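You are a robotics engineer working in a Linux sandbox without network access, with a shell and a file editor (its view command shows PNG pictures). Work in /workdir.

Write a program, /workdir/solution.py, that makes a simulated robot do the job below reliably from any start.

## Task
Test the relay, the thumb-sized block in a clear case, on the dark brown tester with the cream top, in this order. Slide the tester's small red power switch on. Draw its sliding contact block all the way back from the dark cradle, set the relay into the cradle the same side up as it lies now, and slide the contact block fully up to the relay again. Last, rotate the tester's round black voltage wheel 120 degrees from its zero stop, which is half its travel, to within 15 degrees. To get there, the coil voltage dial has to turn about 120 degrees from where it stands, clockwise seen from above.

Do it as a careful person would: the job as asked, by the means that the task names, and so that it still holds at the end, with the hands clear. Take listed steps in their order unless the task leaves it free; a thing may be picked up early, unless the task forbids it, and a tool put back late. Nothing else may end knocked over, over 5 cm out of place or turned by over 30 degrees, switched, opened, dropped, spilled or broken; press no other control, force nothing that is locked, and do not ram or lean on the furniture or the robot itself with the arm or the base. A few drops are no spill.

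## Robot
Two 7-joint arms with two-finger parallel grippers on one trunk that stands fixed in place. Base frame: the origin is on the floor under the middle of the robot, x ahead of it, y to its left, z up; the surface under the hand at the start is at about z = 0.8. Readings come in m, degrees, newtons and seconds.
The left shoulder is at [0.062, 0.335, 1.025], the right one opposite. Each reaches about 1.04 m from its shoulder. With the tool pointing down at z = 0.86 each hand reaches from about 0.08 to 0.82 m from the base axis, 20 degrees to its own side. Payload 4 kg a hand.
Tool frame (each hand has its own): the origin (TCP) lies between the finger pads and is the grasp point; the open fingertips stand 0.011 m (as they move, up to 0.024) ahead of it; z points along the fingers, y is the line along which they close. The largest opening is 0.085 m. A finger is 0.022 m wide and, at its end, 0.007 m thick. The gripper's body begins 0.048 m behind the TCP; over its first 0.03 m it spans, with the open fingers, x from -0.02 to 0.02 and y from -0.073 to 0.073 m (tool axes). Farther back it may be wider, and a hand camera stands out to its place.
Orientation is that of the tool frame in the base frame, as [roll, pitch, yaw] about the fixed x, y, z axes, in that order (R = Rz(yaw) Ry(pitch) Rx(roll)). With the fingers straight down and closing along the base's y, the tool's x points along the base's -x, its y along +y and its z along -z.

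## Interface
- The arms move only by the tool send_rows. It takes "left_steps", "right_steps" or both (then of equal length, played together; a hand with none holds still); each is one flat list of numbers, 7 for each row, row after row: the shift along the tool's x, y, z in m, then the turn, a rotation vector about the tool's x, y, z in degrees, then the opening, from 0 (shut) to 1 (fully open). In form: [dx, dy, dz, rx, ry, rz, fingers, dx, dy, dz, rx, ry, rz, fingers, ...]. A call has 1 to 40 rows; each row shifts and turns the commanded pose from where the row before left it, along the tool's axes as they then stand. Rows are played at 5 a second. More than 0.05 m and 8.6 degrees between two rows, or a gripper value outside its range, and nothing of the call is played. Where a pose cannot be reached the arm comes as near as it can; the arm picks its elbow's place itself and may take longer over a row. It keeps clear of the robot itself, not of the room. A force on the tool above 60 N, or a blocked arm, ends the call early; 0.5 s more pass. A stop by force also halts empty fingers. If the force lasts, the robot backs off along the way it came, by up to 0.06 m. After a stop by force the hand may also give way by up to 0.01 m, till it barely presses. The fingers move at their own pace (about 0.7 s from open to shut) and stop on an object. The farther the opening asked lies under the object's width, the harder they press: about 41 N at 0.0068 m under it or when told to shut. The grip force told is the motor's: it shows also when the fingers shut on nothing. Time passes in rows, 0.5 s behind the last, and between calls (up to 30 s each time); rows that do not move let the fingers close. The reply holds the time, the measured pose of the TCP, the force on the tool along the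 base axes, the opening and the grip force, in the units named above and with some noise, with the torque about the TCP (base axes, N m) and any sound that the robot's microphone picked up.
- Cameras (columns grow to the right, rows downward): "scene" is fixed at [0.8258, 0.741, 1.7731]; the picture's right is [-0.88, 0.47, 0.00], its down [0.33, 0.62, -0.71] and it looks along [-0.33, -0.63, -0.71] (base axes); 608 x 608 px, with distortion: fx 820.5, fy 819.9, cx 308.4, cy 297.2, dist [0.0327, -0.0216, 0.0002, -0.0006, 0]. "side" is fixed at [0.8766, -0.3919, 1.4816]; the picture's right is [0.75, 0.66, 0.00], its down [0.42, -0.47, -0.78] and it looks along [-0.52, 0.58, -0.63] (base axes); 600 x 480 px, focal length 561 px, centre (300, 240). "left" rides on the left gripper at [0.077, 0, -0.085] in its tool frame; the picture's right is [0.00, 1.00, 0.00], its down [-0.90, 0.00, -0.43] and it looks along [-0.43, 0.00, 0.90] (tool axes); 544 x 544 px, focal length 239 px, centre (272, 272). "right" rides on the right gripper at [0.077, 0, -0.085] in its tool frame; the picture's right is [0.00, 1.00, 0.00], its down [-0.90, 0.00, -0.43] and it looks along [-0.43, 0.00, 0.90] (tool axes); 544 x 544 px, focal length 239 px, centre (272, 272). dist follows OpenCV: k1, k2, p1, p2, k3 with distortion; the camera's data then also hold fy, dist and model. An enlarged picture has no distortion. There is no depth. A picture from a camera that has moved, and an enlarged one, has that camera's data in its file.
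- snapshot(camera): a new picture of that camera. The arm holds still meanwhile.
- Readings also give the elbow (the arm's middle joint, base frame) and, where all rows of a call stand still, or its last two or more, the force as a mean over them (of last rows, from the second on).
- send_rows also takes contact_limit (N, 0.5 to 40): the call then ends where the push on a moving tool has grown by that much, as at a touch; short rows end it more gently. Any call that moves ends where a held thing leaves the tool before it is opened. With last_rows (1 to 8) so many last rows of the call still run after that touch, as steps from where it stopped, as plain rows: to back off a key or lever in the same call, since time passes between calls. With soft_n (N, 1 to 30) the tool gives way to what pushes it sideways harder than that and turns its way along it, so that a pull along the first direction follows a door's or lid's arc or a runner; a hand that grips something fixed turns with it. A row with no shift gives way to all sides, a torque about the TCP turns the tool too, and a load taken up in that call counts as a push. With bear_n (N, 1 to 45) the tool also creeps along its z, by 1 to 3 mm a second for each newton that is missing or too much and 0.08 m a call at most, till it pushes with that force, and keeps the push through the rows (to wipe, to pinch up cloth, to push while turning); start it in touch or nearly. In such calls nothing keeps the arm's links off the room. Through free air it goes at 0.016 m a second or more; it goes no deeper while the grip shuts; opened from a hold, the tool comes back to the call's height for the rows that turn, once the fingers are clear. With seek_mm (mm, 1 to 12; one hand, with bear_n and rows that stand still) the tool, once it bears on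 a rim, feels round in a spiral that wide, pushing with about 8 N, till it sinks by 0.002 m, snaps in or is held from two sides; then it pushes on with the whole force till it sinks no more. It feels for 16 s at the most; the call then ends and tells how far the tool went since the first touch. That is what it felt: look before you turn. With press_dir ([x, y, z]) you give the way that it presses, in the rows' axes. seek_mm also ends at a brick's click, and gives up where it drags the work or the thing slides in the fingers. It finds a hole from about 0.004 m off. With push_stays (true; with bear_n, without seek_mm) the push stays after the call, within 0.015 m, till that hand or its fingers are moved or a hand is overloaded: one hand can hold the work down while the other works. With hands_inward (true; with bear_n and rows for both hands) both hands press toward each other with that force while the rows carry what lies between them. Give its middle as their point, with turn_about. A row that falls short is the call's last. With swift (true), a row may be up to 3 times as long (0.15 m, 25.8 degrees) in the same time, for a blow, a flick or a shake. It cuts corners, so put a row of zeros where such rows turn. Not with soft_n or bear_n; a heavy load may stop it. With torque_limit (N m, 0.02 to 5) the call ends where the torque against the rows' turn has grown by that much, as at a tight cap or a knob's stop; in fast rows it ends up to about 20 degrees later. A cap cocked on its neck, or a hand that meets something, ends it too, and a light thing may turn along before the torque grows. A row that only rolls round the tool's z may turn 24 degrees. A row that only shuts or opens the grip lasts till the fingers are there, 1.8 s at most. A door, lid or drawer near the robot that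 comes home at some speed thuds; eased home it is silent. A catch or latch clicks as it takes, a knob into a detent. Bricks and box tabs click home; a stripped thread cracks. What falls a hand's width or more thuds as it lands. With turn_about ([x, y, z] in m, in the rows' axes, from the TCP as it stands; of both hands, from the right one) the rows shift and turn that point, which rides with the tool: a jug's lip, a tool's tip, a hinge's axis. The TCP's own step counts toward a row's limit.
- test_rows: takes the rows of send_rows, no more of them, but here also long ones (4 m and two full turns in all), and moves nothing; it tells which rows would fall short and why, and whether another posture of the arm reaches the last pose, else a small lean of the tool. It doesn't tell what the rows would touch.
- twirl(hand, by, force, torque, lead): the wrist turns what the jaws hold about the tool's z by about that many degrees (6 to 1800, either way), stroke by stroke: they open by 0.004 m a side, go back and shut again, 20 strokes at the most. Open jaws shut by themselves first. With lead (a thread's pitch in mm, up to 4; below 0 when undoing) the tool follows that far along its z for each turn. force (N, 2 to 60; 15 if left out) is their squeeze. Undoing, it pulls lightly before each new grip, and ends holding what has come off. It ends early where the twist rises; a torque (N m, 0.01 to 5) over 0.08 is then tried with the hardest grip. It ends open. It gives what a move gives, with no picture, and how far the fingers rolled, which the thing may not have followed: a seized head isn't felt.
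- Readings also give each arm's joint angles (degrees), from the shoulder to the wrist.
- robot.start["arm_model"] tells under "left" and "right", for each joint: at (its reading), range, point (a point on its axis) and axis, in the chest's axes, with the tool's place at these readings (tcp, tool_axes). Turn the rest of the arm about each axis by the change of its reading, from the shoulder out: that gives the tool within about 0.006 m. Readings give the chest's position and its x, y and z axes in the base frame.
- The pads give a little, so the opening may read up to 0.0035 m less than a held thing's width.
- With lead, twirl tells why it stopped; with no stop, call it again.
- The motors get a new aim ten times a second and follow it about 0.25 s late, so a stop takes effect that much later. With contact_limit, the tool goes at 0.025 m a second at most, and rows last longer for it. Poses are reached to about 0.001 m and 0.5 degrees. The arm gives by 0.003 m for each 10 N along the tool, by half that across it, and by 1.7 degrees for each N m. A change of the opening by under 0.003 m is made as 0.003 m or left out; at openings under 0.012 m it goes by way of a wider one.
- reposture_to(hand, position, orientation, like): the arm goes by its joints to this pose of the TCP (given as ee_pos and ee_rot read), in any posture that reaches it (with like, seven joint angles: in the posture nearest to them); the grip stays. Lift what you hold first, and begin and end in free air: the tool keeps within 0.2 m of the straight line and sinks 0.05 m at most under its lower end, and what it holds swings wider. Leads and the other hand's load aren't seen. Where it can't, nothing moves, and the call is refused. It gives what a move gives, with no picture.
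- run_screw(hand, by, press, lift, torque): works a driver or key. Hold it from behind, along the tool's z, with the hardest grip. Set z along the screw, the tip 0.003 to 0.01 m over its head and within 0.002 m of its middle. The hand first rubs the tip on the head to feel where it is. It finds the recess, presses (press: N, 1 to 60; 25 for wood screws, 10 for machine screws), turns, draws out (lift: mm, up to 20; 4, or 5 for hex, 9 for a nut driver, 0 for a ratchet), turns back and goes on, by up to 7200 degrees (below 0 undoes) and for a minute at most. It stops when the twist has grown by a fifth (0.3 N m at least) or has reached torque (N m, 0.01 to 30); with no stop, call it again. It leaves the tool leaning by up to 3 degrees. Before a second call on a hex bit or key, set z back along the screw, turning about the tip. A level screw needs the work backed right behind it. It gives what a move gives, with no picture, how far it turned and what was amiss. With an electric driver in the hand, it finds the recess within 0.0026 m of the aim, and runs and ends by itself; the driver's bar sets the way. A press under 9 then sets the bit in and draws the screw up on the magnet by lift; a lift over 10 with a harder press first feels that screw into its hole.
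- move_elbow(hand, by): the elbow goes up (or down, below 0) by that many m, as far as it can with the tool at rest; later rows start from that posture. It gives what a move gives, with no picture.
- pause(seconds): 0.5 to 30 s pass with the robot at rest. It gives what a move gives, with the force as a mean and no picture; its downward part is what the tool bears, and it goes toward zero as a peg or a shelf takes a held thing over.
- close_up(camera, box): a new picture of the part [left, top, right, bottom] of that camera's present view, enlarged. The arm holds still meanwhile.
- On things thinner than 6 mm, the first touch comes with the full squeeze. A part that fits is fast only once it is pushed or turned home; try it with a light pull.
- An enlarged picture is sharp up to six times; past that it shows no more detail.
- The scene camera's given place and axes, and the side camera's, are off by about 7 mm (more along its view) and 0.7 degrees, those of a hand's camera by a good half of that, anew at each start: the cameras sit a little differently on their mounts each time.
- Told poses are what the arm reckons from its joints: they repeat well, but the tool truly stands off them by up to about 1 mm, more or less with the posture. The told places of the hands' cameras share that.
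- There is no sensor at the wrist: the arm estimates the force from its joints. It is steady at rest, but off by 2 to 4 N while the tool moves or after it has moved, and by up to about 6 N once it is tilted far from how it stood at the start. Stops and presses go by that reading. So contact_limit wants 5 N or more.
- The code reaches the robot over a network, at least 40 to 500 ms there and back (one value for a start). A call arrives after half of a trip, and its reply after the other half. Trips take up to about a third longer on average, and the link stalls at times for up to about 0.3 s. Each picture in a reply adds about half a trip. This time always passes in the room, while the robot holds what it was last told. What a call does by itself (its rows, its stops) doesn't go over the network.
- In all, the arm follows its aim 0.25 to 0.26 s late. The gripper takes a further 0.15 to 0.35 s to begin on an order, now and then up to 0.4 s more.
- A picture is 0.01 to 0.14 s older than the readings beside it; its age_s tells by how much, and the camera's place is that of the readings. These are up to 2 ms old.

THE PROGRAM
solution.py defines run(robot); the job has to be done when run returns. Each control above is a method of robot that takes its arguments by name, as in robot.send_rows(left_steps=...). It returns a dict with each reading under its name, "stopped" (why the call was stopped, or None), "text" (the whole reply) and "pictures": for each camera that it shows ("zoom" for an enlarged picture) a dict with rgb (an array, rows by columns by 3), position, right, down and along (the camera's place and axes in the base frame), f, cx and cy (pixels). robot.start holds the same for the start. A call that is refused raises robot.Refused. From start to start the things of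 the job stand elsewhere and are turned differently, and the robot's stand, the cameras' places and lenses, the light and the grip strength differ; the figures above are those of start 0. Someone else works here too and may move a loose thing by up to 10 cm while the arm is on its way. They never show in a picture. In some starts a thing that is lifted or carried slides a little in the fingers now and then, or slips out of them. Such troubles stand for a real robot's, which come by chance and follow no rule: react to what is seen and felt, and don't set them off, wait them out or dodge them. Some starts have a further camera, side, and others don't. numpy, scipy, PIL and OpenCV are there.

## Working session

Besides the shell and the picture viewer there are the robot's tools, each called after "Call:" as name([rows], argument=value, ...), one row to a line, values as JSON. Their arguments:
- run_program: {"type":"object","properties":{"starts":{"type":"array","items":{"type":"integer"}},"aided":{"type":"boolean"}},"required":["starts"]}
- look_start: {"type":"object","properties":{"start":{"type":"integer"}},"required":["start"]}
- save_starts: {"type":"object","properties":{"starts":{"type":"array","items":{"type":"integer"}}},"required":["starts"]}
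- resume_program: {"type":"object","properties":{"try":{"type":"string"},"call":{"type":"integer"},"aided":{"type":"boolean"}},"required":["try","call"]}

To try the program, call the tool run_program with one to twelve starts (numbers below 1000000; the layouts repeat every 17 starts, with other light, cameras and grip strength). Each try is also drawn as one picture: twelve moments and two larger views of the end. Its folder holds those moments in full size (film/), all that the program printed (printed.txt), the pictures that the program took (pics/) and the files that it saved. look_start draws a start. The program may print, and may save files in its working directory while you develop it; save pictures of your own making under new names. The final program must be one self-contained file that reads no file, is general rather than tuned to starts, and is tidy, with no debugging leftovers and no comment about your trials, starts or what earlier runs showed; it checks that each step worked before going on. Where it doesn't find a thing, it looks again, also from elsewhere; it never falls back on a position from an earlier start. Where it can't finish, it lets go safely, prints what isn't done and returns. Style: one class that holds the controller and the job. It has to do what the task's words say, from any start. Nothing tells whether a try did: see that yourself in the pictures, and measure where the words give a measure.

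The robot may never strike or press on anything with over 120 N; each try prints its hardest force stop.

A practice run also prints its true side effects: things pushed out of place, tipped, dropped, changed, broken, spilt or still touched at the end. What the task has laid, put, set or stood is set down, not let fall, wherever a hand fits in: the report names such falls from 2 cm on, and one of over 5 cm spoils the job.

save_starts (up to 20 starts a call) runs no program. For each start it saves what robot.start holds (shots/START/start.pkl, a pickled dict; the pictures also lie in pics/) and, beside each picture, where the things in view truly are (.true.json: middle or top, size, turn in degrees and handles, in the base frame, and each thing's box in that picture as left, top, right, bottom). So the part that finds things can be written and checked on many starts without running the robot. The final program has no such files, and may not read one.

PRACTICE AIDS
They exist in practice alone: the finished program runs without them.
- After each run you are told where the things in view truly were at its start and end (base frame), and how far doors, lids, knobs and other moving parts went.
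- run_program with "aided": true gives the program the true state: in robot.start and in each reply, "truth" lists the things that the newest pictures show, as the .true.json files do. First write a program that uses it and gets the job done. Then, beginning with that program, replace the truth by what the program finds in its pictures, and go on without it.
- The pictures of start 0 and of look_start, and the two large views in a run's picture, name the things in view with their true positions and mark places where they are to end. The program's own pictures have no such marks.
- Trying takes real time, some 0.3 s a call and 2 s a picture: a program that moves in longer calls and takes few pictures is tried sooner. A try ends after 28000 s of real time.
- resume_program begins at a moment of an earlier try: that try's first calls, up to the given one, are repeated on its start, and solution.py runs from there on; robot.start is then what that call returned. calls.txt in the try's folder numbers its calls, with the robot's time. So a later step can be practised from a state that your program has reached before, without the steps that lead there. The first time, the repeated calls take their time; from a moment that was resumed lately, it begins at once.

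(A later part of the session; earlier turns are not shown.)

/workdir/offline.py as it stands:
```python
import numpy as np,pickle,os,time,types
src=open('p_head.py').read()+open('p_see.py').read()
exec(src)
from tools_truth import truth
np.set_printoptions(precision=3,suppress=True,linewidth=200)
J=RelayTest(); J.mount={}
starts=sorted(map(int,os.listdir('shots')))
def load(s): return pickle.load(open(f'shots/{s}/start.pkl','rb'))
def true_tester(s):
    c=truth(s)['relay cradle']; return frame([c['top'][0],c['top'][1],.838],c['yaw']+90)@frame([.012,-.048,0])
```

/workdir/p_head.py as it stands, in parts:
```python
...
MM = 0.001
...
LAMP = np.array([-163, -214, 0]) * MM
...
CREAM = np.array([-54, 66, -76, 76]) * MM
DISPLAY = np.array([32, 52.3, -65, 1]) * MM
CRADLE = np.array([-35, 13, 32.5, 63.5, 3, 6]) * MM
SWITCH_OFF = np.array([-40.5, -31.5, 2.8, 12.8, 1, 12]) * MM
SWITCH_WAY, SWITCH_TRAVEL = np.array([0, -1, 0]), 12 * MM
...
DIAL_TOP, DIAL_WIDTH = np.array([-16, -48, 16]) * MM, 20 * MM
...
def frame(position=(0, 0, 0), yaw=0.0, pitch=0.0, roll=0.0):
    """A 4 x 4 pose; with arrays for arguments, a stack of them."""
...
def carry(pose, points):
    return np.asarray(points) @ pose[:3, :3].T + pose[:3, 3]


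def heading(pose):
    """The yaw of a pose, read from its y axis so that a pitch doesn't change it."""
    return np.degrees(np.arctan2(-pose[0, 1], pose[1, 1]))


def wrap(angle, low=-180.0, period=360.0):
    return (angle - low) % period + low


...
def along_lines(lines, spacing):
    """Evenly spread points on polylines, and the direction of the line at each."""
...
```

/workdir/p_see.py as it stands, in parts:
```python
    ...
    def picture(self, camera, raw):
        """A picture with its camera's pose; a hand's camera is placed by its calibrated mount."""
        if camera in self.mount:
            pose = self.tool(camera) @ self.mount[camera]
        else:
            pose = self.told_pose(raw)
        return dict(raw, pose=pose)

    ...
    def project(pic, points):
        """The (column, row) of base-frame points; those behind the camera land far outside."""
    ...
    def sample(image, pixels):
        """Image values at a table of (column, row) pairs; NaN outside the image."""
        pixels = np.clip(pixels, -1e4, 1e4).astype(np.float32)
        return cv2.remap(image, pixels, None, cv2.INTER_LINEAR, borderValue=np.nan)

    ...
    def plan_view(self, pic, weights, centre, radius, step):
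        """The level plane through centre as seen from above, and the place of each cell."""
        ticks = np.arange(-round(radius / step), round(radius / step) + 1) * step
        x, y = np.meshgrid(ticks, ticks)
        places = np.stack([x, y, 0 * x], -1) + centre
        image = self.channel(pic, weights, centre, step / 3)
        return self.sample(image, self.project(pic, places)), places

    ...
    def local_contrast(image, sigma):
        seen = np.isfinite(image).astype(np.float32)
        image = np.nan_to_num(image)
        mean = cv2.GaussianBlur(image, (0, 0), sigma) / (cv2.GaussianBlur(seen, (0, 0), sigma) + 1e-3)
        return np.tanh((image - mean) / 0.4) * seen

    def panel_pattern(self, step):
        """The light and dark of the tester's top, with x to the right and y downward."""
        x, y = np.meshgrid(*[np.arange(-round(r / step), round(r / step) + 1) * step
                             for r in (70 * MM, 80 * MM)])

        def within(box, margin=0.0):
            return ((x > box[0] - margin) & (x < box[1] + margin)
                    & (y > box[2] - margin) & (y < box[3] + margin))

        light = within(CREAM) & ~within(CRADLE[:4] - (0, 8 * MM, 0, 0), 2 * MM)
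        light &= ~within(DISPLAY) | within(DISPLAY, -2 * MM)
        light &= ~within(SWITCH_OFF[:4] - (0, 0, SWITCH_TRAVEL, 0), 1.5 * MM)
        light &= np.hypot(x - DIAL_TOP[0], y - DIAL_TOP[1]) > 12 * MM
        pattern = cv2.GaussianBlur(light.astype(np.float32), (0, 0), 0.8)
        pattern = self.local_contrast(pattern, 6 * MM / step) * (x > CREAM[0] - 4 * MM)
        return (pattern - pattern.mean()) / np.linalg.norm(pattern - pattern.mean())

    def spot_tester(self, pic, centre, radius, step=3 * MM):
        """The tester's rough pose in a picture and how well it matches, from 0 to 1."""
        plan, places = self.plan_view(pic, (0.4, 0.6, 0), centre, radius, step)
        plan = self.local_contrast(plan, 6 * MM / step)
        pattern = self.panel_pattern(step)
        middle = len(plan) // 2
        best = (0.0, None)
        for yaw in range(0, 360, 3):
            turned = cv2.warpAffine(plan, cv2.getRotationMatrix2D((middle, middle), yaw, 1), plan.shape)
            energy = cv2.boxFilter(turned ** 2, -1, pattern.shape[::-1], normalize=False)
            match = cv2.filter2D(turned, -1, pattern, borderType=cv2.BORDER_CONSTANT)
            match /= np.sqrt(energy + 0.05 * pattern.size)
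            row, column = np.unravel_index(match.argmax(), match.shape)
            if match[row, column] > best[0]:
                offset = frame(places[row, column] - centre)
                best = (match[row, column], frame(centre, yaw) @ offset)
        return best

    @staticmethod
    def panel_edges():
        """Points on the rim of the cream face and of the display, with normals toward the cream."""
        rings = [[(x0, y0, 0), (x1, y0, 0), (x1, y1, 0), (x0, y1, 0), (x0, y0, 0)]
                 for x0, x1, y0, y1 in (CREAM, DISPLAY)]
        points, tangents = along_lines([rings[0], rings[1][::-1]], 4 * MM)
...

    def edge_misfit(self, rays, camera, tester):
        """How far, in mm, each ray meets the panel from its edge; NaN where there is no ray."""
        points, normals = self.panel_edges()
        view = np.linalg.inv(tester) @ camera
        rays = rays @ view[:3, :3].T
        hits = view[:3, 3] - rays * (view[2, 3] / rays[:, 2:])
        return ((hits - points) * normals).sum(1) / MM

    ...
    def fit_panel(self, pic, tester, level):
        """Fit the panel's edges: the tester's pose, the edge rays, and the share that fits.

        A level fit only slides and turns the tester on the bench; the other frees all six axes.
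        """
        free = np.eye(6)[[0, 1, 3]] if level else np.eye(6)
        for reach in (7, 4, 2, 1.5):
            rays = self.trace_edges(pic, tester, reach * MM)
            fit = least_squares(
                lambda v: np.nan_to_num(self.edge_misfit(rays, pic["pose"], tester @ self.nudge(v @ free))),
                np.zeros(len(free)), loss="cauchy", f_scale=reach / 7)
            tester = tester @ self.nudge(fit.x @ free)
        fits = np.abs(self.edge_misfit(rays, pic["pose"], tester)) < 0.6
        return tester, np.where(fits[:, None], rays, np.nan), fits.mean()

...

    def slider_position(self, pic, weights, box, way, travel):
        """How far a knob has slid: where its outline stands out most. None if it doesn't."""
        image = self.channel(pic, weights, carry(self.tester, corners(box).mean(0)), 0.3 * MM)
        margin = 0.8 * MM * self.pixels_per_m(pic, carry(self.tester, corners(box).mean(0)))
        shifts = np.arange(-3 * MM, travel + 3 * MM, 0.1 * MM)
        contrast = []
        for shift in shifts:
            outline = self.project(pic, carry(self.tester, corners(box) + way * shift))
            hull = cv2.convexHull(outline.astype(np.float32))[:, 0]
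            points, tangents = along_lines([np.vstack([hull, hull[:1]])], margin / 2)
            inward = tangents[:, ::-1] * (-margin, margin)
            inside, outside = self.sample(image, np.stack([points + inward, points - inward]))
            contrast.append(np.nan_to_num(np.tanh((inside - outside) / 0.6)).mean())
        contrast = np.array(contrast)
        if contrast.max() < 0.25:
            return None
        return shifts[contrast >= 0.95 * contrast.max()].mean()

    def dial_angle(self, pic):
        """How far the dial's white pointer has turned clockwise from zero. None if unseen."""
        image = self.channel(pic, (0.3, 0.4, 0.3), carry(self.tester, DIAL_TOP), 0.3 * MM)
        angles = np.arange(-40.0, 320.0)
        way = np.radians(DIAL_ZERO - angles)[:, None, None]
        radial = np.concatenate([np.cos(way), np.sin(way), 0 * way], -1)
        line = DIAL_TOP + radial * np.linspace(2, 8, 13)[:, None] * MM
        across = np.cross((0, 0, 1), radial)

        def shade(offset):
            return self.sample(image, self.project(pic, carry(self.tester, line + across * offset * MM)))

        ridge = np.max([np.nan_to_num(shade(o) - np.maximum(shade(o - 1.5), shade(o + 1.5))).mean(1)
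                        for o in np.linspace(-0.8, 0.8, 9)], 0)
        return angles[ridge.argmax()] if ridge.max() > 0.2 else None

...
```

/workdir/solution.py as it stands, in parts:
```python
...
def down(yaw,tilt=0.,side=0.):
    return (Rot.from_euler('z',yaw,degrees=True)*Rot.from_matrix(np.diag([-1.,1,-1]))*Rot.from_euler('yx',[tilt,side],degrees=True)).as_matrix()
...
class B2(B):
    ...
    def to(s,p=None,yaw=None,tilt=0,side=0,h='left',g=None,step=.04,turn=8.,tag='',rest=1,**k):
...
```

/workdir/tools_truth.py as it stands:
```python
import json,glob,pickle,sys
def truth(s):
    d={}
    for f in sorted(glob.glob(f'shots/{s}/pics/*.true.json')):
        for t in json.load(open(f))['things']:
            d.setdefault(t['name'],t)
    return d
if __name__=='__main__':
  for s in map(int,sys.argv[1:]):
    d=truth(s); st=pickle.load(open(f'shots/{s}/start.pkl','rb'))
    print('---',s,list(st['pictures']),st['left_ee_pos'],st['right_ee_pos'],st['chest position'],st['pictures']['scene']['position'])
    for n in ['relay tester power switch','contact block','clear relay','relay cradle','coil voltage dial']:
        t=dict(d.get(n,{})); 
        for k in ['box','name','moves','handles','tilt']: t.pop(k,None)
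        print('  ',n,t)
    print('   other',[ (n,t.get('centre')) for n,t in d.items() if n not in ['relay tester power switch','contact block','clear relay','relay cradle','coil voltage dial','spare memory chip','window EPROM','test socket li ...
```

View /workdir/v/s.png

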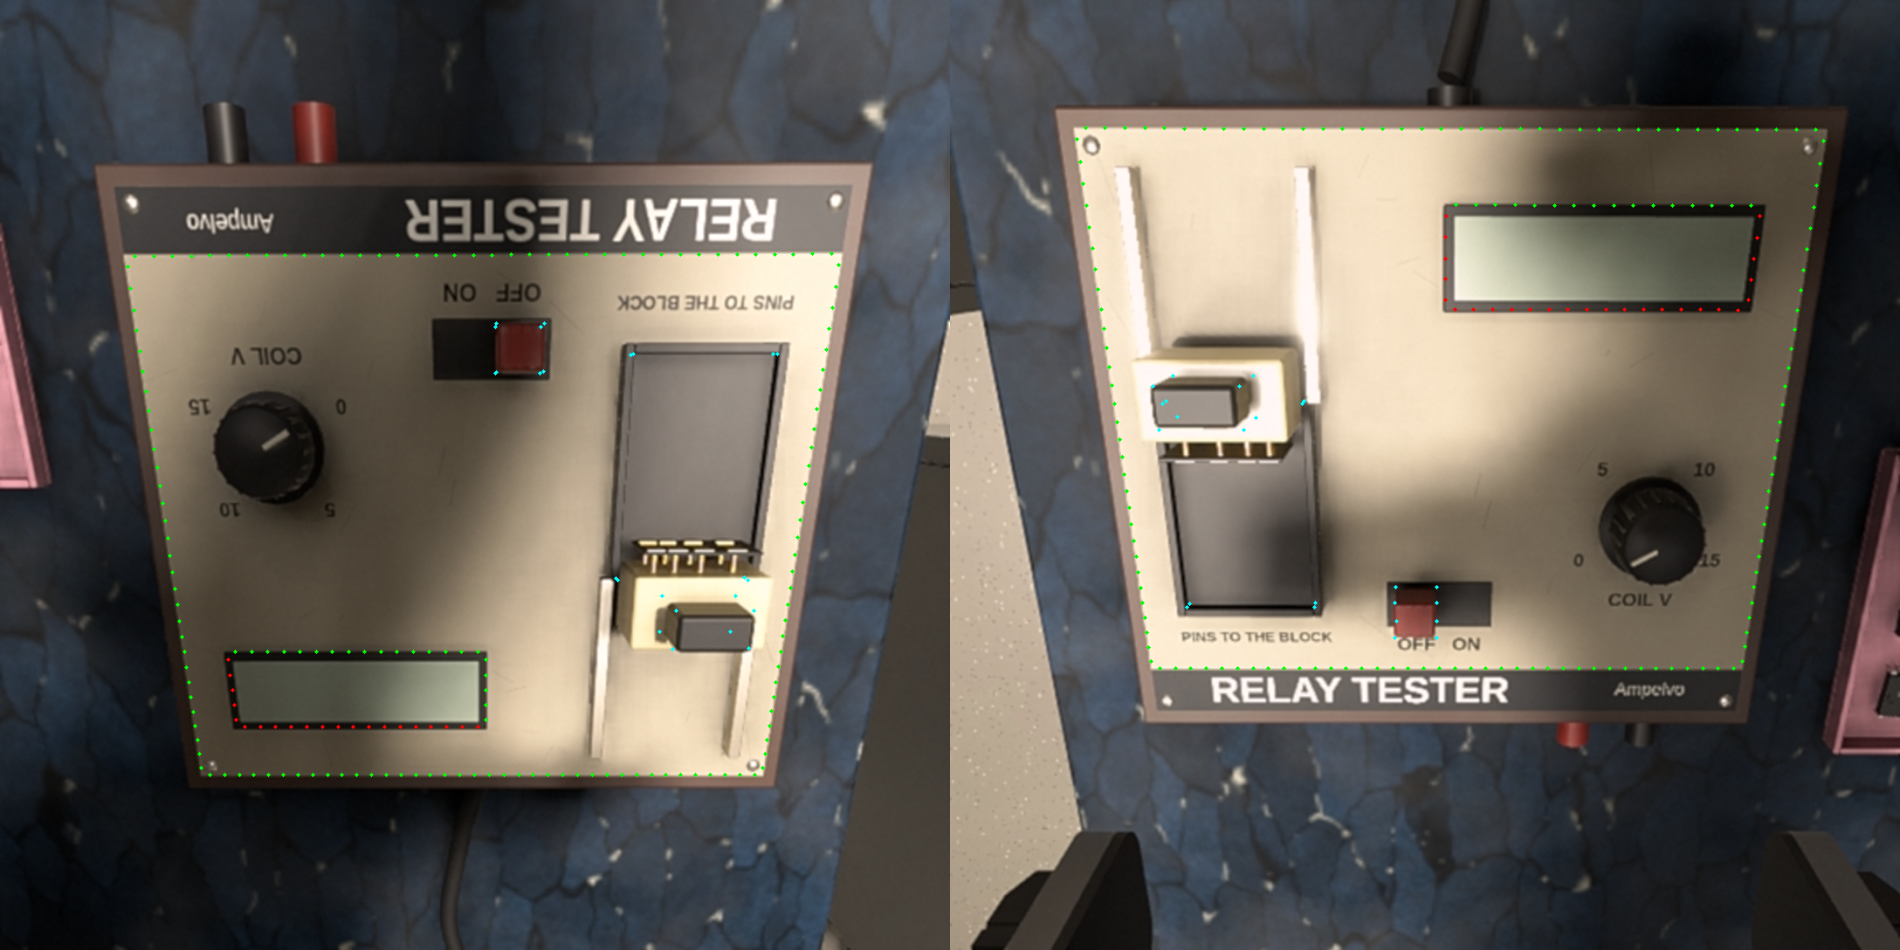

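```bash
cd /workdir && cp p_see.py p_see_old.py && python3 - <<'EOF'
s=open('p_see.py').read()
a=s.index('    def panel_pattern'); b=s.index('    def edge_misfit')
s=s[:a]+'''    def panel_pattern(self, step):
        """The light and dark of the tester's top, with x to the right and y downward."""
        x, y = np.meshgrid(*[np.arange(-round(r / step), round(r / step) + 1) * step
                             for r in (72 * MM, 82 * MM)])

        def within(box, margin=0.0):
            return ((x > box[0] - margin) & (x < box[1] + margin)
                    & (y > box[2] - margin) & (y < box[3] + margin))

        light = within(CREAM) & ~within(CRADLE[:4] - (0, 8 * MM, 0, 0), 2 * MM)
        light &= ~within(DISPLAY) | within(DISPLAY, -2 * MM)
        light &= ~within(SWITCH_OFF[:4] - (0, 0, SWITCH_TRAVEL, 0), 1.5 * MM)
        light &= np.hypot(x - DIAL_TOP[0], y - DIAL_TOP[1]) > 12 * MM
        pattern = cv2.GaussianBlur(light.astype(np.float32), (0, 0), 0.8)
        pattern = self.local_contrast(pattern, 15 * MM / step)
        return (pattern - pattern.mean()) / np.linalg.norm(pattern - pattern.mean())

    def panel_guesses(self, pic, centre, radius, count=3):
        """Rough poses at which the picture looks most like the tester's top, best first."""
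        step = 3 * MM
        plan, places = self.plan_view(pic, (0.4, 0.6, 0), centre, radius, step)
        plan = self.local_contrast(plan, 15 * MM / step)
        pattern = self.panel_pattern(step)
        middle = len(plan) // 2
        peaks = []
        for yaw in range(0, 360, 3):
            turned = cv2.warpAffine(plan, cv2.getRotationMatrix2D((middle, middle), yaw, 1), plan.shape)
            energy = cv2.boxFilter(turned ** 2, -1, pattern.shape[::-1], normalize=False)
            match = cv2.filter2D(turned, -1, pattern, borderType=cv2.BORDER_CONSTANT)
            match /= np.sqrt(energy + 0.05 * pattern.size)
            row, column = np.unravel_index(match.argmax(), match.shape)
            peaks.append((match[row, column], frame(centre, yaw) @ frame(places[row, column] - centre)))
        guesses = []
        for _, pose in sorted(peaks, key=lambda peak: -peak[0]):
            if all(abs(wrap(heading(pose) - heading(other))) > 20 for other in guesses):
                guesses.append(pose)
        return guesses[:count]

    @staticmethod
    def panel_edges():
        """Points on the rim of the cream face, with normals toward the cream."""
        x0, x1, y0, y1 = CREAM
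        points, tangents = along_lines([[(x0, y0, 0), (x1, y0, 0), (x1, y1, 0), (x0, y1, 0), (x0, y0, 0)]], 4 * MM)
        return points, np.cross((0, 0, 1), tangents)

    def trace_edges(self, pic, tester, reach):
        """The camera's ray to the best dark-to-cream step near each edge point; NaN for none."""
        points, normals = self.panel_edges()
        offsets = np.linspace(-reach, reach, 61)
        places = carry(tester, points[:, None] + normals[:, None] * offsets[:, None])
        green = cv2.GaussianBlur(pic["rgb"][..., 1].astype(np.float32), (0, 0), 0.8)
        profile = self.sample(green, self.project(pic, places))
        rise = np.nan_to_num(np.gradient(cv2.blur(profile, (7, 1)) ** 2.2, axis=1))
        at = rise.argmax(1)
        clear = (at > 3) & (at < 57) & (profile[:, -1] > 1.1 * profile[:, 0])
        rays = carry(np.linalg.inv(pic["pose"]), places[np.arange(len(points)), at])
        return np.where(clear[:, None], rays, np.nan)

'''+s[b:]
s=s.replace("for reach in (7, 4, 2, 1.5):","for reach in (7, 4, 2.5, 2):")
s=s.replace('''    def slider_position(self, pic, weights, box, way, travel):''','''    def slider_position(self, pic, tester, weights, box, way, travel):''')
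a=s.index('    def slider_position'); b=s.index('    def dial_angle')
s=s[:a]+s[a:b].replace('self.tester','tester')+s[b:]
open('p_see.py','w').write(s)
EOF
cat > t1.py <<'EOF'
from offline import *
t0=time.time()
for s in starts:
    st=load(s); T=true_tester(s); o=f'{s:6d} '
    for c in ['scene','side','left','right']:
        p=J.picture(c,st['pictures'][c]); o+=f'| {c[:2]} '; fs=0; got='   --      '
        for k,P in enumerate(J.panel_guesses(p,np.array([.5,0,.838]),.5)):
            F,r,sh=J.fit_panel(p,P,True); sw=J.slider_position(p,F,(1,-1,0),SWITCH_OFF,SWITCH_WAY,SWITCH_TRAVEL)
            good=np.linalg.norm(F[:2,3]-T[:2,3])<.04 and abs(wrap(heading(F)-heading(T)))<10
            if good: got=f'{k} {sh:.2f} {"  no" if sw is None else "%4.1f"%(sw*1000)}'
            else: fs=max(fs,sh+(sw is not None))
        o+=got+f' f{fs:.2f} '
    print(o,flush=True)
print(time.time()-t0)
EOF
python3 t1.py
```

```text
     0 | sc 0 0.53  0.1 f0.46 | si 0 0.76   no f0.42 | le 0 0.42   no f0.37 | ri    --       f0.35 
     1 | sc 0 0.82 -0.2 f0.41 | si 0 0.60  0.9 f0.23 | le 0 0.36   no f0.40 | ri 2 0.85   no f0.43 
     2 | sc 0 0.51   no f0.51 | si 0 0.39  2.0 f0.35 | le 0 0.68 -1.2 f0.40 | ri    --       f0.47 
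     3 | sc 0 0.46 -0.0 f0.33 | si 0 0.35 -0.5 f0.47 | le 0 0.33 -2.3 f0.38 | ri    --       f0.27 
     4 | sc 0 0.93  0.1 f0.39 | si 0 0.63   no f0.63 | le 0 0.39 -0.4 f0.39 | ri    --       f0.50 
     5 | sc 2 0.49   no f0.42 | si 0 0.46   no f0.33 | le 1 0.42  0.4 f0.43 | ri 0 0.49   no f0.43 
     6 | sc 0 0.80  0.2 f0.44 | si 0 0.90 -0.1 f0.88 | le 0 0.50   no f0.46 | ri    --       f0.47 
     7 | sc 0 0.88  0.4 f0.44 | si 0 0.62 -0.5 f0.24 | le 0 0.41   no f0.38 | ri 1 0.75   no f0.46 
     8 | sc 0 0.99  0.2 f0.39 | si 0 0.49  0.3 f0.16 | le 1 0.70   no f0.45 | ri    --       f0.48 
     9 | sc 0 0.68 -0.1 f0.32 | si 0 0.51 -2.7 f0.20 | le 0 0.50   no f0.47 | ri 0 0.49   no f0.49 
    10 | sc 0 0.50 -0.8 f0.37 | si 0 0.46  0.4 f0.27 | le 0 0.38 -0.1 f0.43 | ri 1 0.72   no f0.52 
    11 | sc 0 0.84  0.1 f0.83 | si 0 0.57   no f0.27 | le 0 0.30   no f0.23 | ri    --       f0.37 
    12 | sc    --       f0.47 | si 0 0.44  0.0 f0.27 | le 0 0.57   no f0.38 | ri 1 0.78   no f0.43 
    13 | sc 0 0.98 -0.2 f0.38 | si 0 0.71 -0.2 f0.23 | le 0 0.65 -0.3 f0.49 | ri    --       f0.57 
    14 | sc 0 0.58 -0.3 f0.58 | si 0 0.37 -0.6 f0.24 | le 2 0.65 -0.7 f0.46 | ri    --       f0.35 
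    15 | sc 0 0.47 -0.0 f0.29 | si 0 0.78  0.3 f0.28 | le    --       f0.41 | ri 0 0.81 -0.5 f0.51 
    16 | sc 0 0.86 -0.1 f0.30 | si 0 0.76 -0.5 f0.26 | le 1 0.48 -0.0 f0.51 | ri    --       f0.55 
    17 | sc 0 0.57 -0.2 f0.58 | si 0 0.60 -0.9 f0.34 | le    --       f0.38 | ri    --       f0.49 
    18 | sc 0 0.43 -1.0 f0.32 | si 0 0.46  0.1 f0.43 | le 1 0.57   no f0.40 | ri 2 0.76   no f0.43 
    19 | sc 0 0.54 -0.2 f0.46 | si 0 0.71 -0.1 f0.32 | le 0 0.56  0.1 f0.46 | ri 0 0.41   no f0.52 
    20 | sc 0 0.63 -0.4 f0.63 | si 0 0.32   no f0.39 | le 0 0.33   no f0.27 | ri    --       f0.47 
    21 | sc 0 0.96 -0.5 f0.45 | si 0 0.62  1.0 f0.46 | le 0 0.44 -0.7 f0.38 | ri    --       f0.30 
    22 | sc 0 0.76 -0.2 f0.35 | si 0 0.43   no f0.25 | le 0 0.68  0.3 f0.44 | ri 0 0.68   no f0.52 
    23 | sc 0 0.59 -1.6 f0.46 | si 0 0.69  1.1 f0.30 | le 0 0.54 -0.4 f0.41 | ri 1 0.54   no f0.44 
    24 | sc 0 0.90  0.6 f0.40 | si 0 0.59  0.5 f0.57 | le 0 0.40   no f0.46 | ri 1 0.64   no f0.39 
    25 | sc 0 0.48  1.3 f0.49 | si 0 0.80 -1.0 f0.33 | le 0 0.42  0.0 f0.35 | ri    --       f0.43 
    26 | sc 0 0.31 -2.7 f0.27 | si 0 0.95 -0.5 f0.29 | le 0 0.63 -0.1 f0.46 | ri    --       f0.51 
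    27 | sc 0 0.97  0.1 f0.44 | si 0 0.65 -1.6 f0.43 | le 0 0.57 -0.1 f0.38 | ri    --       f0.40 
    28 | sc 0 0.64 -0.1 f0.48 | si 0 0.38  1.1 f0.26 | le 0 0.42 -1.0 f0.31 | ri    --       f0.40 
    29 | sc 0 0.79  0.1 f0.38 | si 0 0.35 -0.7 f0.24 | le    --       f0.43 | ri 0 0.38   no f0.44 
    30 | sc 1 0.58  0.6 f0.50 | si 0 0.55  0.0 f0.29 | le 0 0.49  0.2 f0.46 | ri    --       f0.49 
    31 | sc 0 0.92  0.2 f0.92 | si 0 0.65 -0.1 f0.36 | le 0 0.53  0.2 f0.27 | ri 0 0.42   no f0.46 
    32 | sc 0 0.93 -0.6 f0.44 | si 0 0.58  0.9 f0.35 | le 0 0.40   no f0.45 | ri    --       f0.53 
    33 | sc 0 0.74 -0.2 f0.44 | si 0 0.45 -0.3 f0.29 | le 1 0.40   no f0.32 | ri    --       f0.21 
  1000 | sc 0 0.54 -2.3 f0.57 | si 0 0.77  0.1 f0.38 | le 0 0.46   no f0.35 | ri    --       f0.25 
 50001 | sc 0 0.60 -0.6 f0.35 | si 0 0.59   no f0.38 | le 0 0.40   no f0.22 | ri    --       f0.50 
777777 | sc 0 0.55  0.6 f0.54 | si 0 0.38 -0.7 f0.36 | le 0 0.55   no f0.49 | ri 1 0.56   no f0.44 
175.1050579547882
```

```bash
cd /workdir && cut -c1-220 runs/005_start2/printed.txt | head -20; cat > t5.py <<'EOF'
from offline import *
for s in starts:
    st=load(s); T=true_tester(s); L=carry(T,LAMP); r=truth(s)['clear relay']
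    print(s,'L',st['left_ee_pos'],st['left_ee_rot'][2],'q7',st['left_joint angles'][6],'R',st['right_ee_pos'],'el',np.round(st['right_elbow'],2),'lamp',L[:2],'rel',r['centre'][:2],r['yaw'])
print(st['arm_model']['left'])
EOF
python3 t5.py
```

```text
    a ee-aim [-0.6 -1.  -0.1] [-0.   0.2  0.1] cam [-0.2042  1.0665  0.9676] [0.03 0.06 0.01]
    b ee-aim [-0.9  0.   0. ] [ 0.1 -0.1  0.1] cam [-0.5475  0.4175 -0.2344] [ 0.01  0.17 -0.01]
    c ee-aim [-0.9  0.  -0.1] [0.1 0.  0.1] cam [-0.3989  0.4178 -0.1009] [ 0.01  0.08 -0.01]
    a ee-aim [-0.2  0.5 -0.3] [ 0.1 -0.1  0.1] cam [-0.3474  0.4174 -0.1348] [ 0.02  0.16 -0.06]
    b ee-aim [-0.3  0.3 -0.3] [0.1 0.  0.1] cam [-0.1989  0.4178  0.0991] [ 0.01  0.06 -0.04]
    c ee-aim [-0.3  0.3 -0.3] [0.1 0.  0.1] cam [-0.1989  0.4178  0.0991] [ 0.01  0.06 -0.04]
    a ee-aim [-0.2 -0.3 -0.3] [0.1 0.  0.1] cam [-0.1987  0.5174 -0.101 ] [ 0.03  0.08 -0.04]
    b ee-aim [-0.3 -0.4 -0.3] [0.1 0.  0.1] cam [-0.2987  0.5178 -0.001 ] [ 0.03  0.08 -0.04]
    c ee-aim [-0.3 -0.4 -0.3] [0.1 0.  0.1] cam [-0.2987  0.5178 -0.001 ] [ 0.02  0.08 -0.04]
    a ee-aim [-0.1 -0.1  0. ] [-0.13 -0.1  -0.09] cam [-1.0857  0.8244 -0.2816] [0.06 0.14 0.01]
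    b ee-aim [-0.1 -0.2 -0.1] [-0.13  0.   -0.09] cam [-0.9029  0.924  -0.0548] [0.05 0.12 0.02]
    c ee-aim [-0.1 -0.2  0. ] [-0.13  0.   -0.09] cam [-0.9029  0.924  -0.0548] [0.06 0.11 0.02]
    a ee-aim [ 0.  -0.3  0.6] [ 0.   0.2 -0.2] cam [-0.7018 -0.2347  0.0658] [-0.12  0.08  0.04]
    b ee-aim [-0.1 -0.5  0.1] [ 0.   0.2 -0.1] cam [-0.8013 -0.3675 -0.2345] [-0.11  0.06  0.01]
    c ee-aim [-0.1 -0.5  0.1] [ 0.   0.2 -0.1] cam [-0.8013 -0.3675 -0.2345] [-0.11  0.06  0.01]
    a ee-aim [-0.7  0.2 -0.5] [-0.  -0.1 -0.1] cam [ 0.1518 -0.5651 -0.6348] [-0.09 -0.06  0.04]
    b ee-aim [-0.4  0.2  0. ] [-0.1 -0.1 -0. ] cam [ 0.051  -0.5509 -0.4357] [ 0.01 -0.05  0.04]
    c ee-aim [-0.4  0.2  0. ] [-0.1 -0.1 -0. ] cam [ 0.051  -0.5509 -0.4357] [ 0.01 -0.05  0.04]
back t 37.4 pos [0.419  0.1997 0.9993] err [-1.  -0.3 -0.7] rot [180.0, -0.2, -90.0] F [1.1, -0.7, 0.0] T [0.04, 0.18, 0.06] w 0.0851 0.1 q [9.9, 13.4, -12.0, 100.5, 2.9, 66.3, 67.2] el [0.1559, 0.319, 1.4341] None []
R1 t 39.2 pos [ 0.5293 -0.2455  1.1164] err [ 0.2 -1.  -0.2] rot [179.9, 0.0, -180.0] F [-2.0, -0.1, -1.0] T [-0.14, -0.36, -0.13] w 0.0851 0.1 q [-16.8, 30.2, -51.3, 63.6, 23.1, 95.9, 152.1] el [0.2559, -0.397, 1.3912] 
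0 L [0.3232, 0.1927, 1.1911] 180.0 q7 152.8 R [0.355, -0.1255, 1.113] el [ 0.11 -0.32  1.44] lamp [ 0.487 -0.134] rel [0.323, -0.064] -83.0
1 L [0.3902, 0.2432, 1.1622] 180.0 q7 162.6 R [0.5178, -0.1658, 1.0761] el [ 0.36 -0.43  1.3 ] lamp [ 0.437 -0.134] rel [0.294, 0.049] 170.0
2 L [0.4176, 0.1916, 1.1293] 179.9 q7 152.3 R [0.4991, -0.2146, 1.1166] el [ 0.24 -0.39  1.4 ] lamp [ 0.437 -0.134] rel [0.419, -0.161] 166.0
3 L [0.4066, 0.2145, 1.1554] 180.0 q7 157.4 R [0.3577, -0.1157, 1.1739] el [ 0.11 -0.31  1.44] lamp [ 0.686 -0.139] rel [0.514, -0.176] 10.0
4 L [0.3922, 0.2404, 1.1261] 180.0 q7 132.0 R [0.516, -0.1707, 1.0763] el [ 0.26 -0.36  1.39] lamp [ 0.437 -0.134] rel [0.28, 0.101] 153.0
5 L [0.382, 0.2556, 1.1624] -180.0 q7 165.4 R [0.5738, -0.1593, 1.0761] el [ 0.31 -0.33  1.36] lamp [ 0.437 -0.134] rel [0.335, -0.002] 137.0
6 L [0.4162, 0.195, 1.1402] 180.0 q7 154.9 R [0.5112, -0.1825, 1.1276] el [ 0.24 -0.34  1.4 ] lamp [ 0.437 -0.134] rel [0.326, -0.05] -83.0
7 L [0.3975, 0.2317, 1.1755] 180.0 q7 160.8 R [0.586, -0.1859, 1.076] el [ 0.32 -0.35  1.35] lamp [ 0.437 -0.134] rel [0.414, 0.064] -104.0
8 L [0.3361, 0.1692, 1.1934] 180.0 q7 149.9 R [0.5199, -0.1571, 1.0762] el [ 0.21 -0.15  1.38] lamp [ 0.437 -0.134] rel [0.255, -0.021] -39.0
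9 L [0.3925, 0.2397, 1.1354] -180.0 q7 135.4 R [0.5193, -0.1601, 1.1012] el [ 0.26 -0.34  1.4 ] lamp [ 0.387 -0.084] rel [0.266, -0.072] 11.0
10 L [0.4005, 0.2278, 1.1779] 180.0 q7 145.6 R [0.5355, -0.0906, 1.0761] el [ 0.29 -0.29  1.38] lamp [ 0.437 -0.084] rel [0.445, -0.103] -51.0
11 L [0.4715, 0.2687, 1.0972] 179.9 q7 155.1 R [0.3502, -0.1367, 1.206] el [ 0.1  -0.31  1.44] lamp [ 0.487 -0.134] rel [0.337, -0.137] 110.0
12 L [0.4186, 0.1892, 1.1367] 180.0 q7 151.8 R [0.5099, -0.187, 1.0759] el [ 0.26 -0.37  1.39] lamp [ 0.437 -0.134] rel [0.326, 0.093] 112.0
13 L [0.3343, 0.1737, 1.1761] -180.0 q7 150.3 R [0.6052, -0.1633, 1.0762] el [ 0.33 -0.31  1.35] lamp [ 0.437 -0.134] rel [0.33, -0.135] 154.0
14 L [0.4062, 0.215, 1.1118] 179.9 q7 151.7 R [0.3668, -0.0829, 1.0758] el [ 0.14 -0.3   1.44] lamp [ 0.437 -0.134] rel [0.266, -0.009] -54.0
15 L [0.3954, 0.234, 1.1067] -180.0 q7 162.0 R [0.6119, -0.1713, 1.0762] el [ 0.34 -0.32  1.34] lamp [ 0.437 -0.134] rel [0.402, 0.033] -126.0
16 L [0.3203, 0.1976, 1.1932] 180.0 q7 153.5 R [0.3498, -0.1391, 1.0764] el [ 0.11 -0.34  1.44] lamp [ 0.437 -0.134] rel [0.282, 0.038] -61.0
17 L [0.4051, 0.2188, 1.1141] -179.9 q7 154.7 R [0.347, -0.1449, 1.182] el [ 0.09 -0.32  1.44] lamp [ 0.487 -0.134] rel [0.323, -0.064] -83.0
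18 L [0.344, 0.1522, 1.1638] 180.0 q7 146.7 R [0.5133, -0.1784, 1.0762] el [ 0.26 -0.37  1.39] lamp [ 0.437 -0.134] rel [0.294, 0.049] 170.0
19 L [0.4094, 0.2106, 1.1015] 180.0 q7 157.6 R [0.5731, -0.1619, 1.1403] el [ 0.3  -0.29  1.37] lamp [ 0.437 -0.134] rel [0.419, -0.161] 166.0
20 L [0.3337, 0.1734, 1.1862] 180.0 q7 150.5 R [0.4496, -0.0964, 1.0761] el [ 0.21 -0.3   1.42] lamp [ 0.686 -0.139] rel [0.514, -0.176] 10.0
21 L [0.3861, 0.2497, 1.1554] -180.0 q7 136.0 R [0.3656, -0.0893, 1.0758] el [ 0.14 -0.3   1.44] lamp [ 0.437 -0.134] rel [0.28, 0.101] 153.0
22 L [0.4199, 0.1873, 1.1425] -180.0 q7 150.4 R [0.5678, -0.1594, 1.0759] el [ 0.3  -0.32  1.37] lamp [ 0.437 -0.134] rel [0.335, -0.002] 137.0
23 L [0.3989, 0.2289, 1.1604] -180.0 q7 160.3 R [0.5109, -0.185, 1.1088] el [ 0.25 -0.36  1.4 ] lamp [ 0.437 -0.134] rel [0.326, -0.05] -83.0
24 L [0.4088, 0.2105, 1.1156] -180.0 q7 151.2 R [0.5072, -0.1943, 1.097] el [ 0.25 -0.38  1.4 ] lamp [ 0.437 -0.134] rel [0.414, 0.064] -104.0
25 L [0.3965, 0.2324, 1.1135] -179.9 q7 156.1 R [0.5106, -0.1855, 1.0763] el [ 0.26 -0.38  1.39] lamp [ 0.437 -0.134] rel [0.255, -0.021] -39.0
26 L [0.4036, 0.2199, 1.1468] 180.0 q7 158.5 R [0.5339, -0.0998, 1.0764] el [ 0.28 -0.29  1.38] lamp [ 0.387 -0.084] rel [0.266, -0.072] 11.0
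27 L [0.4467, 0.3097, 1.103] -180.0 q7 167.8 R [0.5259, -0.1373, 1.1126] el [ 0.27 -0.31  1.39] lamp [ 0.437 -0.084] rel [0.445, -0.103] -51.0
28 L [0.3491, 0.1398, 1.1607] -180.0 q7 145.5 R [0.3547, -0.1255, 1.1607] el [ 0.1  -0.31  1.44] lamp [ 0.487 -0.134] rel [0.337, -0.137] 110.0
29 L [0.3983, 0.2303, 1.1207] 179.9 q7 151.1 R [0.5215, -0.154, 1.0764] el [ 0.21 -0.15  1.38] lamp [ 0.437 -0.134] rel [0.326, 0.093] 112.0
30 L [0.4261, 0.1729, 1.1308] 180.0 q7 146.2 R [0.5126, -0.1811, 1.1126] el [ 0.25 -0.35  1.4 ] lamp [ 0.437 -0.134] rel [0.33, -0.135] 154.0
31 L [0.4506, 0.3027, 1.119] 180.0 q7 162.0 R [0.5537, -0.1645, 1.0763] el [ 0.29 -0.34  1.38] lamp [ 0.437 -0.134] rel [0.266, -0.009] -54.0
32 L [0.4212, 0.1845, 1.1387] -180.0 q7 144.3 R [0.504, -0.2026, 1.0761] el [ 0.25 -0.39  1.4 ] lamp [ 0.437 -0.134] rel [0.402, 0.033] -126.0
33 L [0.385, 0.251, 1.1774] -179.9 q7 165.7 R [0.3664, -0.0862, 1.1052] el [ 0.14 -0.3   1.44] lamp [ 0.437 -0.134] rel [0.282, 0.037] -61.0
1000 L [0.455, 0.2981, 1.1264] -179.9 q7 136.9 R [0.3651, -0.0898, 1.0754] el [ 0.14 -0.3   1.44] lamp [ 0.437 -0.134] rel [0.266, -0.009] -54.0
50001 L [0.3875, 0.2484, 1.1902] 180.0 q7 137.7 R [0.604, -0.1666, 1.0763] el [ 0.33 -0.32  1.35] lamp [ 0.437 -0.134] rel [0.28, 0.101] 153.0
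777777 L [0.406, 0.2167, 1.125] 179.9 q7 147.7 R [0.5253, -0.1393, 1.0762] el [ 0.28 -0.33  1.39] lamp [ 0.437 -0.084] rel [0.445, -0.103] -51.0
{'at': [-31.13, 14.89, -64.32, 83.37, 13.45, 89.93, 147.73], 'range': [[-175.0, 175.0], [-126.0, 126.0], [-175.0, 175.0], [2.0, 145.0], [-175.0, 175.0], [-117.0, 117.0], [-175.0, 175.0]], 'point': [[0.06, 0.33, -0.1284], [0.0572, 0.3346, 0.0], [0.1002, 0.368, 0.2033], [0.1431, 0.3907, 0.4081], [0.3158, 0.2738, 0.4098], [0.4051, 0.2169, 0.4099], [0.4055, 0.2167, 0.2425]], 'axis': [[0.0, 0.0, -1.0], [-0.517, 0.856, 0.0], [0.2199, 0.1328, 0.9664], [0.5215, 0.8213, -0.2315], [0.8443, -0.5358, 0.001], [0.5358, 0.8443, 0.0011], [0.0025, -0.0002, -1.0]], 'slides': [False, False, False, False, False, False, False], 'tcp': [0.4058, 0.2167, 0.1004], 'tool_axes': [[-1.0, 0.0023, -0.0025], [0.0023, 1.0, -0.0002], [0.0025, -0.0002, -1.0]]}
```

```bash
cd /workdir && cat > p_head.py <<'EOF'
"""Test the relay: power on, block back, relay into the cradle, block up, dial to half travel.

The left hand does the job. Its camera is calibrated on the tester's panel, every part is
measured in that camera's pictures, and each step is checked before the next begins.

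Frames: the tester's has its origin in the middle of the panel, z up and x along the way
the contact block is drawn back. The relay's has its origin under its middle, z up and x
toward the pins. Lengths are in m and angles in degrees, unless a comment says otherwise.
"""
from collections import namedtuple

import cv2
import numpy as np
from numpy.linalg import inv, norm
from scipy.optimize import least_squares
from scipy.spatial.transform import Rotation

MM = 0.001
UP = np.array([0.0, 0.0, 1.0])

# The bench, and the middle of the part of it that the arms can reach.
BENCH_Z = 0.8
BENCH_MIDDLE = np.array([0.48, 0.0, BENCH_Z])

# The tester. Boxes are (x0, x1, y0, y1, z0, z1) in its frame.
PANEL_HEIGHT = 38 * MM
BODY = np.array([-70, 70, -80, 80]) * MM
CREAM = np.array([-54, 66, -76, 76]) * MM
DISPLAY = np.array([32, 52.3, -65, 1]) * MM
CRADLE = np.array([-35, 13, 32.5, 63.5, 3, 6]) * MM
SEAT = np.array([-12, 48, 3]) * MM
DIAL_TOP, DIAL_WIDTH = np.array([-16, -48, 16]) * MM, 20 * MM
DIAL_ZERO, DIAL_GOAL = 120.0, 120.0

# A slider: its knob's box at rest, its way and travel, and the colour mix that shows the knob.
Slider = namedtuple("Slider", "name box way travel colour")
SWITCH = Slider("power switch", np.array([-40.5, -31.5, 2.8, 12.8, 1, 12]) * MM,
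                np.array([0, -1, 0]), 12 * MM, (1, -1, 0))
BLOCK = Slider("contact block", np.array([32.5, 40.5, 39.7, 55.7, 24, 38.5]) * MM,
               np.array([-1, 0, 0]), 20 * MM, (-0.3, -0.4, -0.3))

# Around the tester: free bench in front of the cradle, and the shade of the desk lamp.
GATE = np.array([-150, 48, -38]) * MM
LAMP = np.array([-163, -214, 0]) * MM
LOW_ELBOW_Z = 1.15

# The relay, and in mm its bright case edges, the white wire under its top, and its pins.
RELAY_LENGTH, RELAY_WIDTH, RELAY_HEIGHT = 40 * MM, 26.4 * MM, 21 * MM
RELAY_GRIP = np.array([-3.5, 0, 6]) * MM
RELAY_EDGES = [[(12.5, y, z), (-19.5, y, z)] for y in (-12.6, 12.6) for z in (0.6, 20.4)] + [
    [(-19.5, -12.6, 0.6), (-19.5, 12.6, 0.6), (-19.5, 12.6, 20.4), (-19.5, -12.6, 20.4),
     (-19.5, -12.6, 0.6)]]
RELAY_WIRE = [[(-11, -10.3, 18.5), (-14, -8.3, 19), (-15.4, -3, 19), (-15, 1, 19), (-12.5, 4.5, 19),
               (-8, 6.3, 19), (-3, 6.8, 19), (2, 6.2, 19), (5.5, 4.8, 19), (7.7, 2.8, 18.5)]]
RELAY_PINS = [[(14.5, y, 18), (20, y, 18)] for y in (-10.2, -5.6, 0.2)]
RELAY_SEEN = 0.3

# The hands. At yaw 0 the fingers point down and close along the base's y.
FULL_OPENING = 85 * MM
TIP_AHEAD = 23.6 * MM
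TOOL_DOWN = np.diag([-1.0, 1.0, -1.0, 1.0])
LEAST_YAW = -60.0
RIGHT_PARKED = np.array([0.3, -0.42, 1.1])


def frame(position=(0, 0, 0), yaw=0.0, pitch=0.0, roll=0.0):
    """A 4 x 4 pose; with arrays for arguments, a stack of them."""
    angles = np.stack(np.broadcast_arrays(roll, pitch, yaw), -1)
    pose = np.zeros(angles.shape[:-1] + (4, 4))
    pose[..., :3, :3] = Rotation.from_euler("xyz", angles, degrees=True).as_matrix()
    pose[..., :3, 3] = position
    pose[..., 3, 3] = 1
    return pose


def nudge(values):
    """A small pose from x, y, z in mm and yaw, pitch, roll."""
    return frame(values[:3] * MM, *values[3:6])


def carry(pose, points):
    return np.asarray(points) @ pose[:3, :3].T + pose[:3, 3]


def heading(pose):
    """The yaw of a pose, read from its y axis so that a pitch doesn't change it."""
    return np.degrees(np.arctan2(-pose[0, 1], pose[1, 1]))


def turn_of(pose):
    return np.degrees(Rotation.from_matrix(pose[:3, :3]).as_rotvec())


def wrap(angle, low=-180.0, period=360.0):
    return (angle - low) % period + low


def corners(box):
    return np.array([(x, y, z) for x in box[:2] for y in box[2:4] for z in box[4:]])


def within(box, x, y, margin=0.0):
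    return (x > box[0] - margin) & (x < box[1] + margin) & (y > box[2] - margin) & (y < box[3] + margin)


def along_lines(lines, spacing):
    """Evenly spread points on polylines, and the direction of the line at each."""
    points, tangents = [], []
    for line in lines:
        for a, b in zip(np.array(line[:-1], float), np.array(line[1:], float)):
            length = norm(b - a)
            count = max(1, round(length / spacing))
            points += [a + (b - a) * (i + 0.5) / count for i in range(count)]
            tangents += [(b - a) / length] * count
    return np.array(points), np.array(tangents)


class RelayTest:
    """The controller and the job."""

    class Failed(Exception):
        """A step can't be finished."""

    def __init__(self, robot):
        self.robot = robot
        self.reading = robot.start
        hands = ("left", "right")
        self.aim = {hand: self.tool(hand) for hand in hands}
        self.opening = {hand: FULL_OPENING for hand in hands}
        self.mount = {hand: inv(self.tool(hand)) @ self.told_pose(robot.start["pictures"][hand])
                      for hand in hands}
        self.cameras = [name for name in ("scene", "side", "left", "right") if name in robot.start["pictures"]]
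        self.tester = None
        self.lamp = None
        self.relay = None
        self.held = None
        self.view = None

EOF
cat > p_arm.py <<'EOF'
    # ------------------------------------------------------------------ moving the arms

    def tool(self, hand="left"):
        roll, pitch, yaw = self.reading[hand + "_ee_rot"]
        return frame(self.reading[hand + "_ee_pos"], yaw, pitch, roll)

    @property
    def place(self):
        return self.aim["left"][:3, 3].copy()

    @property
    def yaw(self):
        return wrap(heading(self.aim["left"]), LEAST_YAW)

    def nearest_yaw(self, yaw):
        """Of the two yaws that give the fingers the same line, the handier one."""
        return wrap(yaw, np.clip(self.yaw - 90, -15, 50), 180)

    def move(self, position, yaw=None, tilt=0.0, hand="left", step=0.03, rest=2, **limits):
        """Move the TCP in a straight line, fingers down. False if the move was stopped."""
        start = self.aim[hand]
        now = wrap(heading(start), LEAST_YAW)
        turn = 0.0 if yaw is None else yaw - now
        lean = turn_of(inv(start) @ frame(yaw=now) @ TOOL_DOWN @ frame(pitch=tilt))
        shift = position - start[:3, 3]
        count = int(max(norm(shift) / step, (abs(turn) + norm(lean)) / 8)) + 1
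        rows, pose = [], start
        for share in np.minimum(np.arange(1, count + rest + 1) / count, 1):
            before, pose = pose, frame(yaw=turn * share) @ start
            pose[:3, :3] = pose[:3, :3] @ Rotation.from_rotvec(np.radians(lean * share)).as_matrix()
            pose[:3, 3] = start[:3, 3] + shift * share
            row = inv(before) @ pose
            rows.append([*row[:3, 3], *turn_of(row), self.opening[hand] / FULL_OPENING])
        for first in range(0, len(rows), 40):
            steps = np.ravel(rows[first:first + 40]).tolist()
            self.reading = self.robot.send_rows(**{hand + "_steps": steps}, **limits)
            if self.reading["stopped"]:
                self.aim[hand] = self.tool(hand)
                return False
        miss = inv(pose) @ self.tool(hand)
        if norm(miss[:3, 3]) > 6 * MM or norm(turn_of(miss)) > 4:
            self.aim[hand] = self.tool(hand)
            raise self.Failed(f"the {hand} hand doesn't reach {np.round(position, 3)}")
        # Rows are relative: lean the aim on the reading, so that no offset builds up.
        trust = 1.0 if norm(miss[:3, 3]) > 1.5 * MM else 0.3
        roll, pitch, yaw = turn_of(miss)
        self.aim[hand] = pose @ nudge(trust * np.array([*miss[:3, 3] / MM, yaw, pitch, roll]))
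        return True

    def go(self, position, yaw=None, **options):
        """A move through free air, which nothing should stop."""
        if not self.move(position, yaw, **options):
            raise self.Failed("the arm was stopped: " + self.reading["stopped"])

    def rise_to(self, height):
        if self.place[2] < height - MM:
            self.move(np.array([*self.place[:2], height]), step=0.015, rest=0)

    def descend(self, position, force=8):
        """Go down gently to a place. False if something is met more than 2 mm above it."""
        return self.move(position, step=4 * MM, contact_limit=force) or self.place[2] < position[2] + 2 * MM

    def grip(self, opening):
        """Set the left hand's fingers and return the width they come to."""
        self.opening["left"] = opening
        self.reading = self.robot.send_rows(left_steps=([0.0] * 6 + [opening / FULL_OPENING]) * 4)
        return self.reading["left_width"]

    def set_elbow(self, height):
        change = height - self.reading["left_elbow"][2]
        if abs(change) > 0.02:
            self.reading = self.robot.move_elbow(hand="left", by=float(np.clip(change, -0.3, 0.3)))

    def travel(self, position, yaw):
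        """Move low over the bench, with the elbow ducked near the lamp. False if stopped."""
        start, first_yaw = self.place, self.yaw
        count = int(max(norm(position - start) / 0.06, abs(yaw - first_yaw) / 24)) + 1
        stages = [(start + (position - start) * share, first_yaw + (yaw - first_yaw) * share)
                  for share in np.arange(1, count + 1) / count]
        near = [norm((stage - self.lamp)[:2]) < 0.22 for stage, _ in stages]
        if not any(near):
            return self.move(position, yaw)
        for (stage, stage_yaw), duck in zip(stages, near):
            if duck and self.reading["left_elbow"][2] > LOW_ELBOW_Z + 0.025:
                self.set_elbow(LOW_ELBOW_Z)
            if not self.move(stage, stage_yaw):
                return False
        return True

    def park_right_arm(self):
        """Take the right arm away from the lamp and out of the left arm's way."""
        start = self.aim["right"][:3, 3]
        away = (start - self.lamp) * (1, 1, 0)
        clear = start + 0.03 * away / norm(away)
        self.go(clear, hand="right", step=0.015, rest=0)
        self.go(np.array([clear[0], min(clear[1], self.lamp[1] - 0.18), clear[2]]), hand="right", rest=0)
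        self.go(RIGHT_PARKED, hand="right")

EOF
cat > p_see.py <<'EOF'
    # ------------------------------------------------------------------ pictures

    @staticmethod
    def told_pose(raw):
        pose = frame(raw["position"])
        axes = np.column_stack([raw["right"], raw["down"], raw["along"]])
        pose[:3, :3] = Rotation.from_matrix(axes).as_matrix()
        return pose

    def picture(self, camera, raw):
        """A picture with its camera's pose; a hand's camera is placed by its calibrated mount."""
        if camera in self.mount:
            return dict(raw, pose=self.tool(camera) @ self.mount[camera])
        return dict(raw, pose=self.told_pose(raw))

    def snapshot(self, camera):
        return self.picture(camera, self.robot.snapshot(camera=camera)["pictures"][camera])

    def close_up(self, camera, centre, radius):
        """An enlarged picture of the ball around a point, or of the part of the view nearest to it."""
        whole = self.picture(camera, self.robot.start["pictures"][camera])
        size = np.array(whole["rgb"].shape[1::-1])
        side = int(np.clip(2 * radius * self.pixels_per_m(whole, centre), 60, size.min()))
        left, top = (int(v) for v in np.clip(self.project(whole, centre) - side / 2, 0, size - side))
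        reply = self.robot.close_up(camera=camera, box=[left, top, left + side, top + side])
        return self.picture(camera, reply["pictures"]["zoom"])

    @staticmethod
    def project(pic, points):
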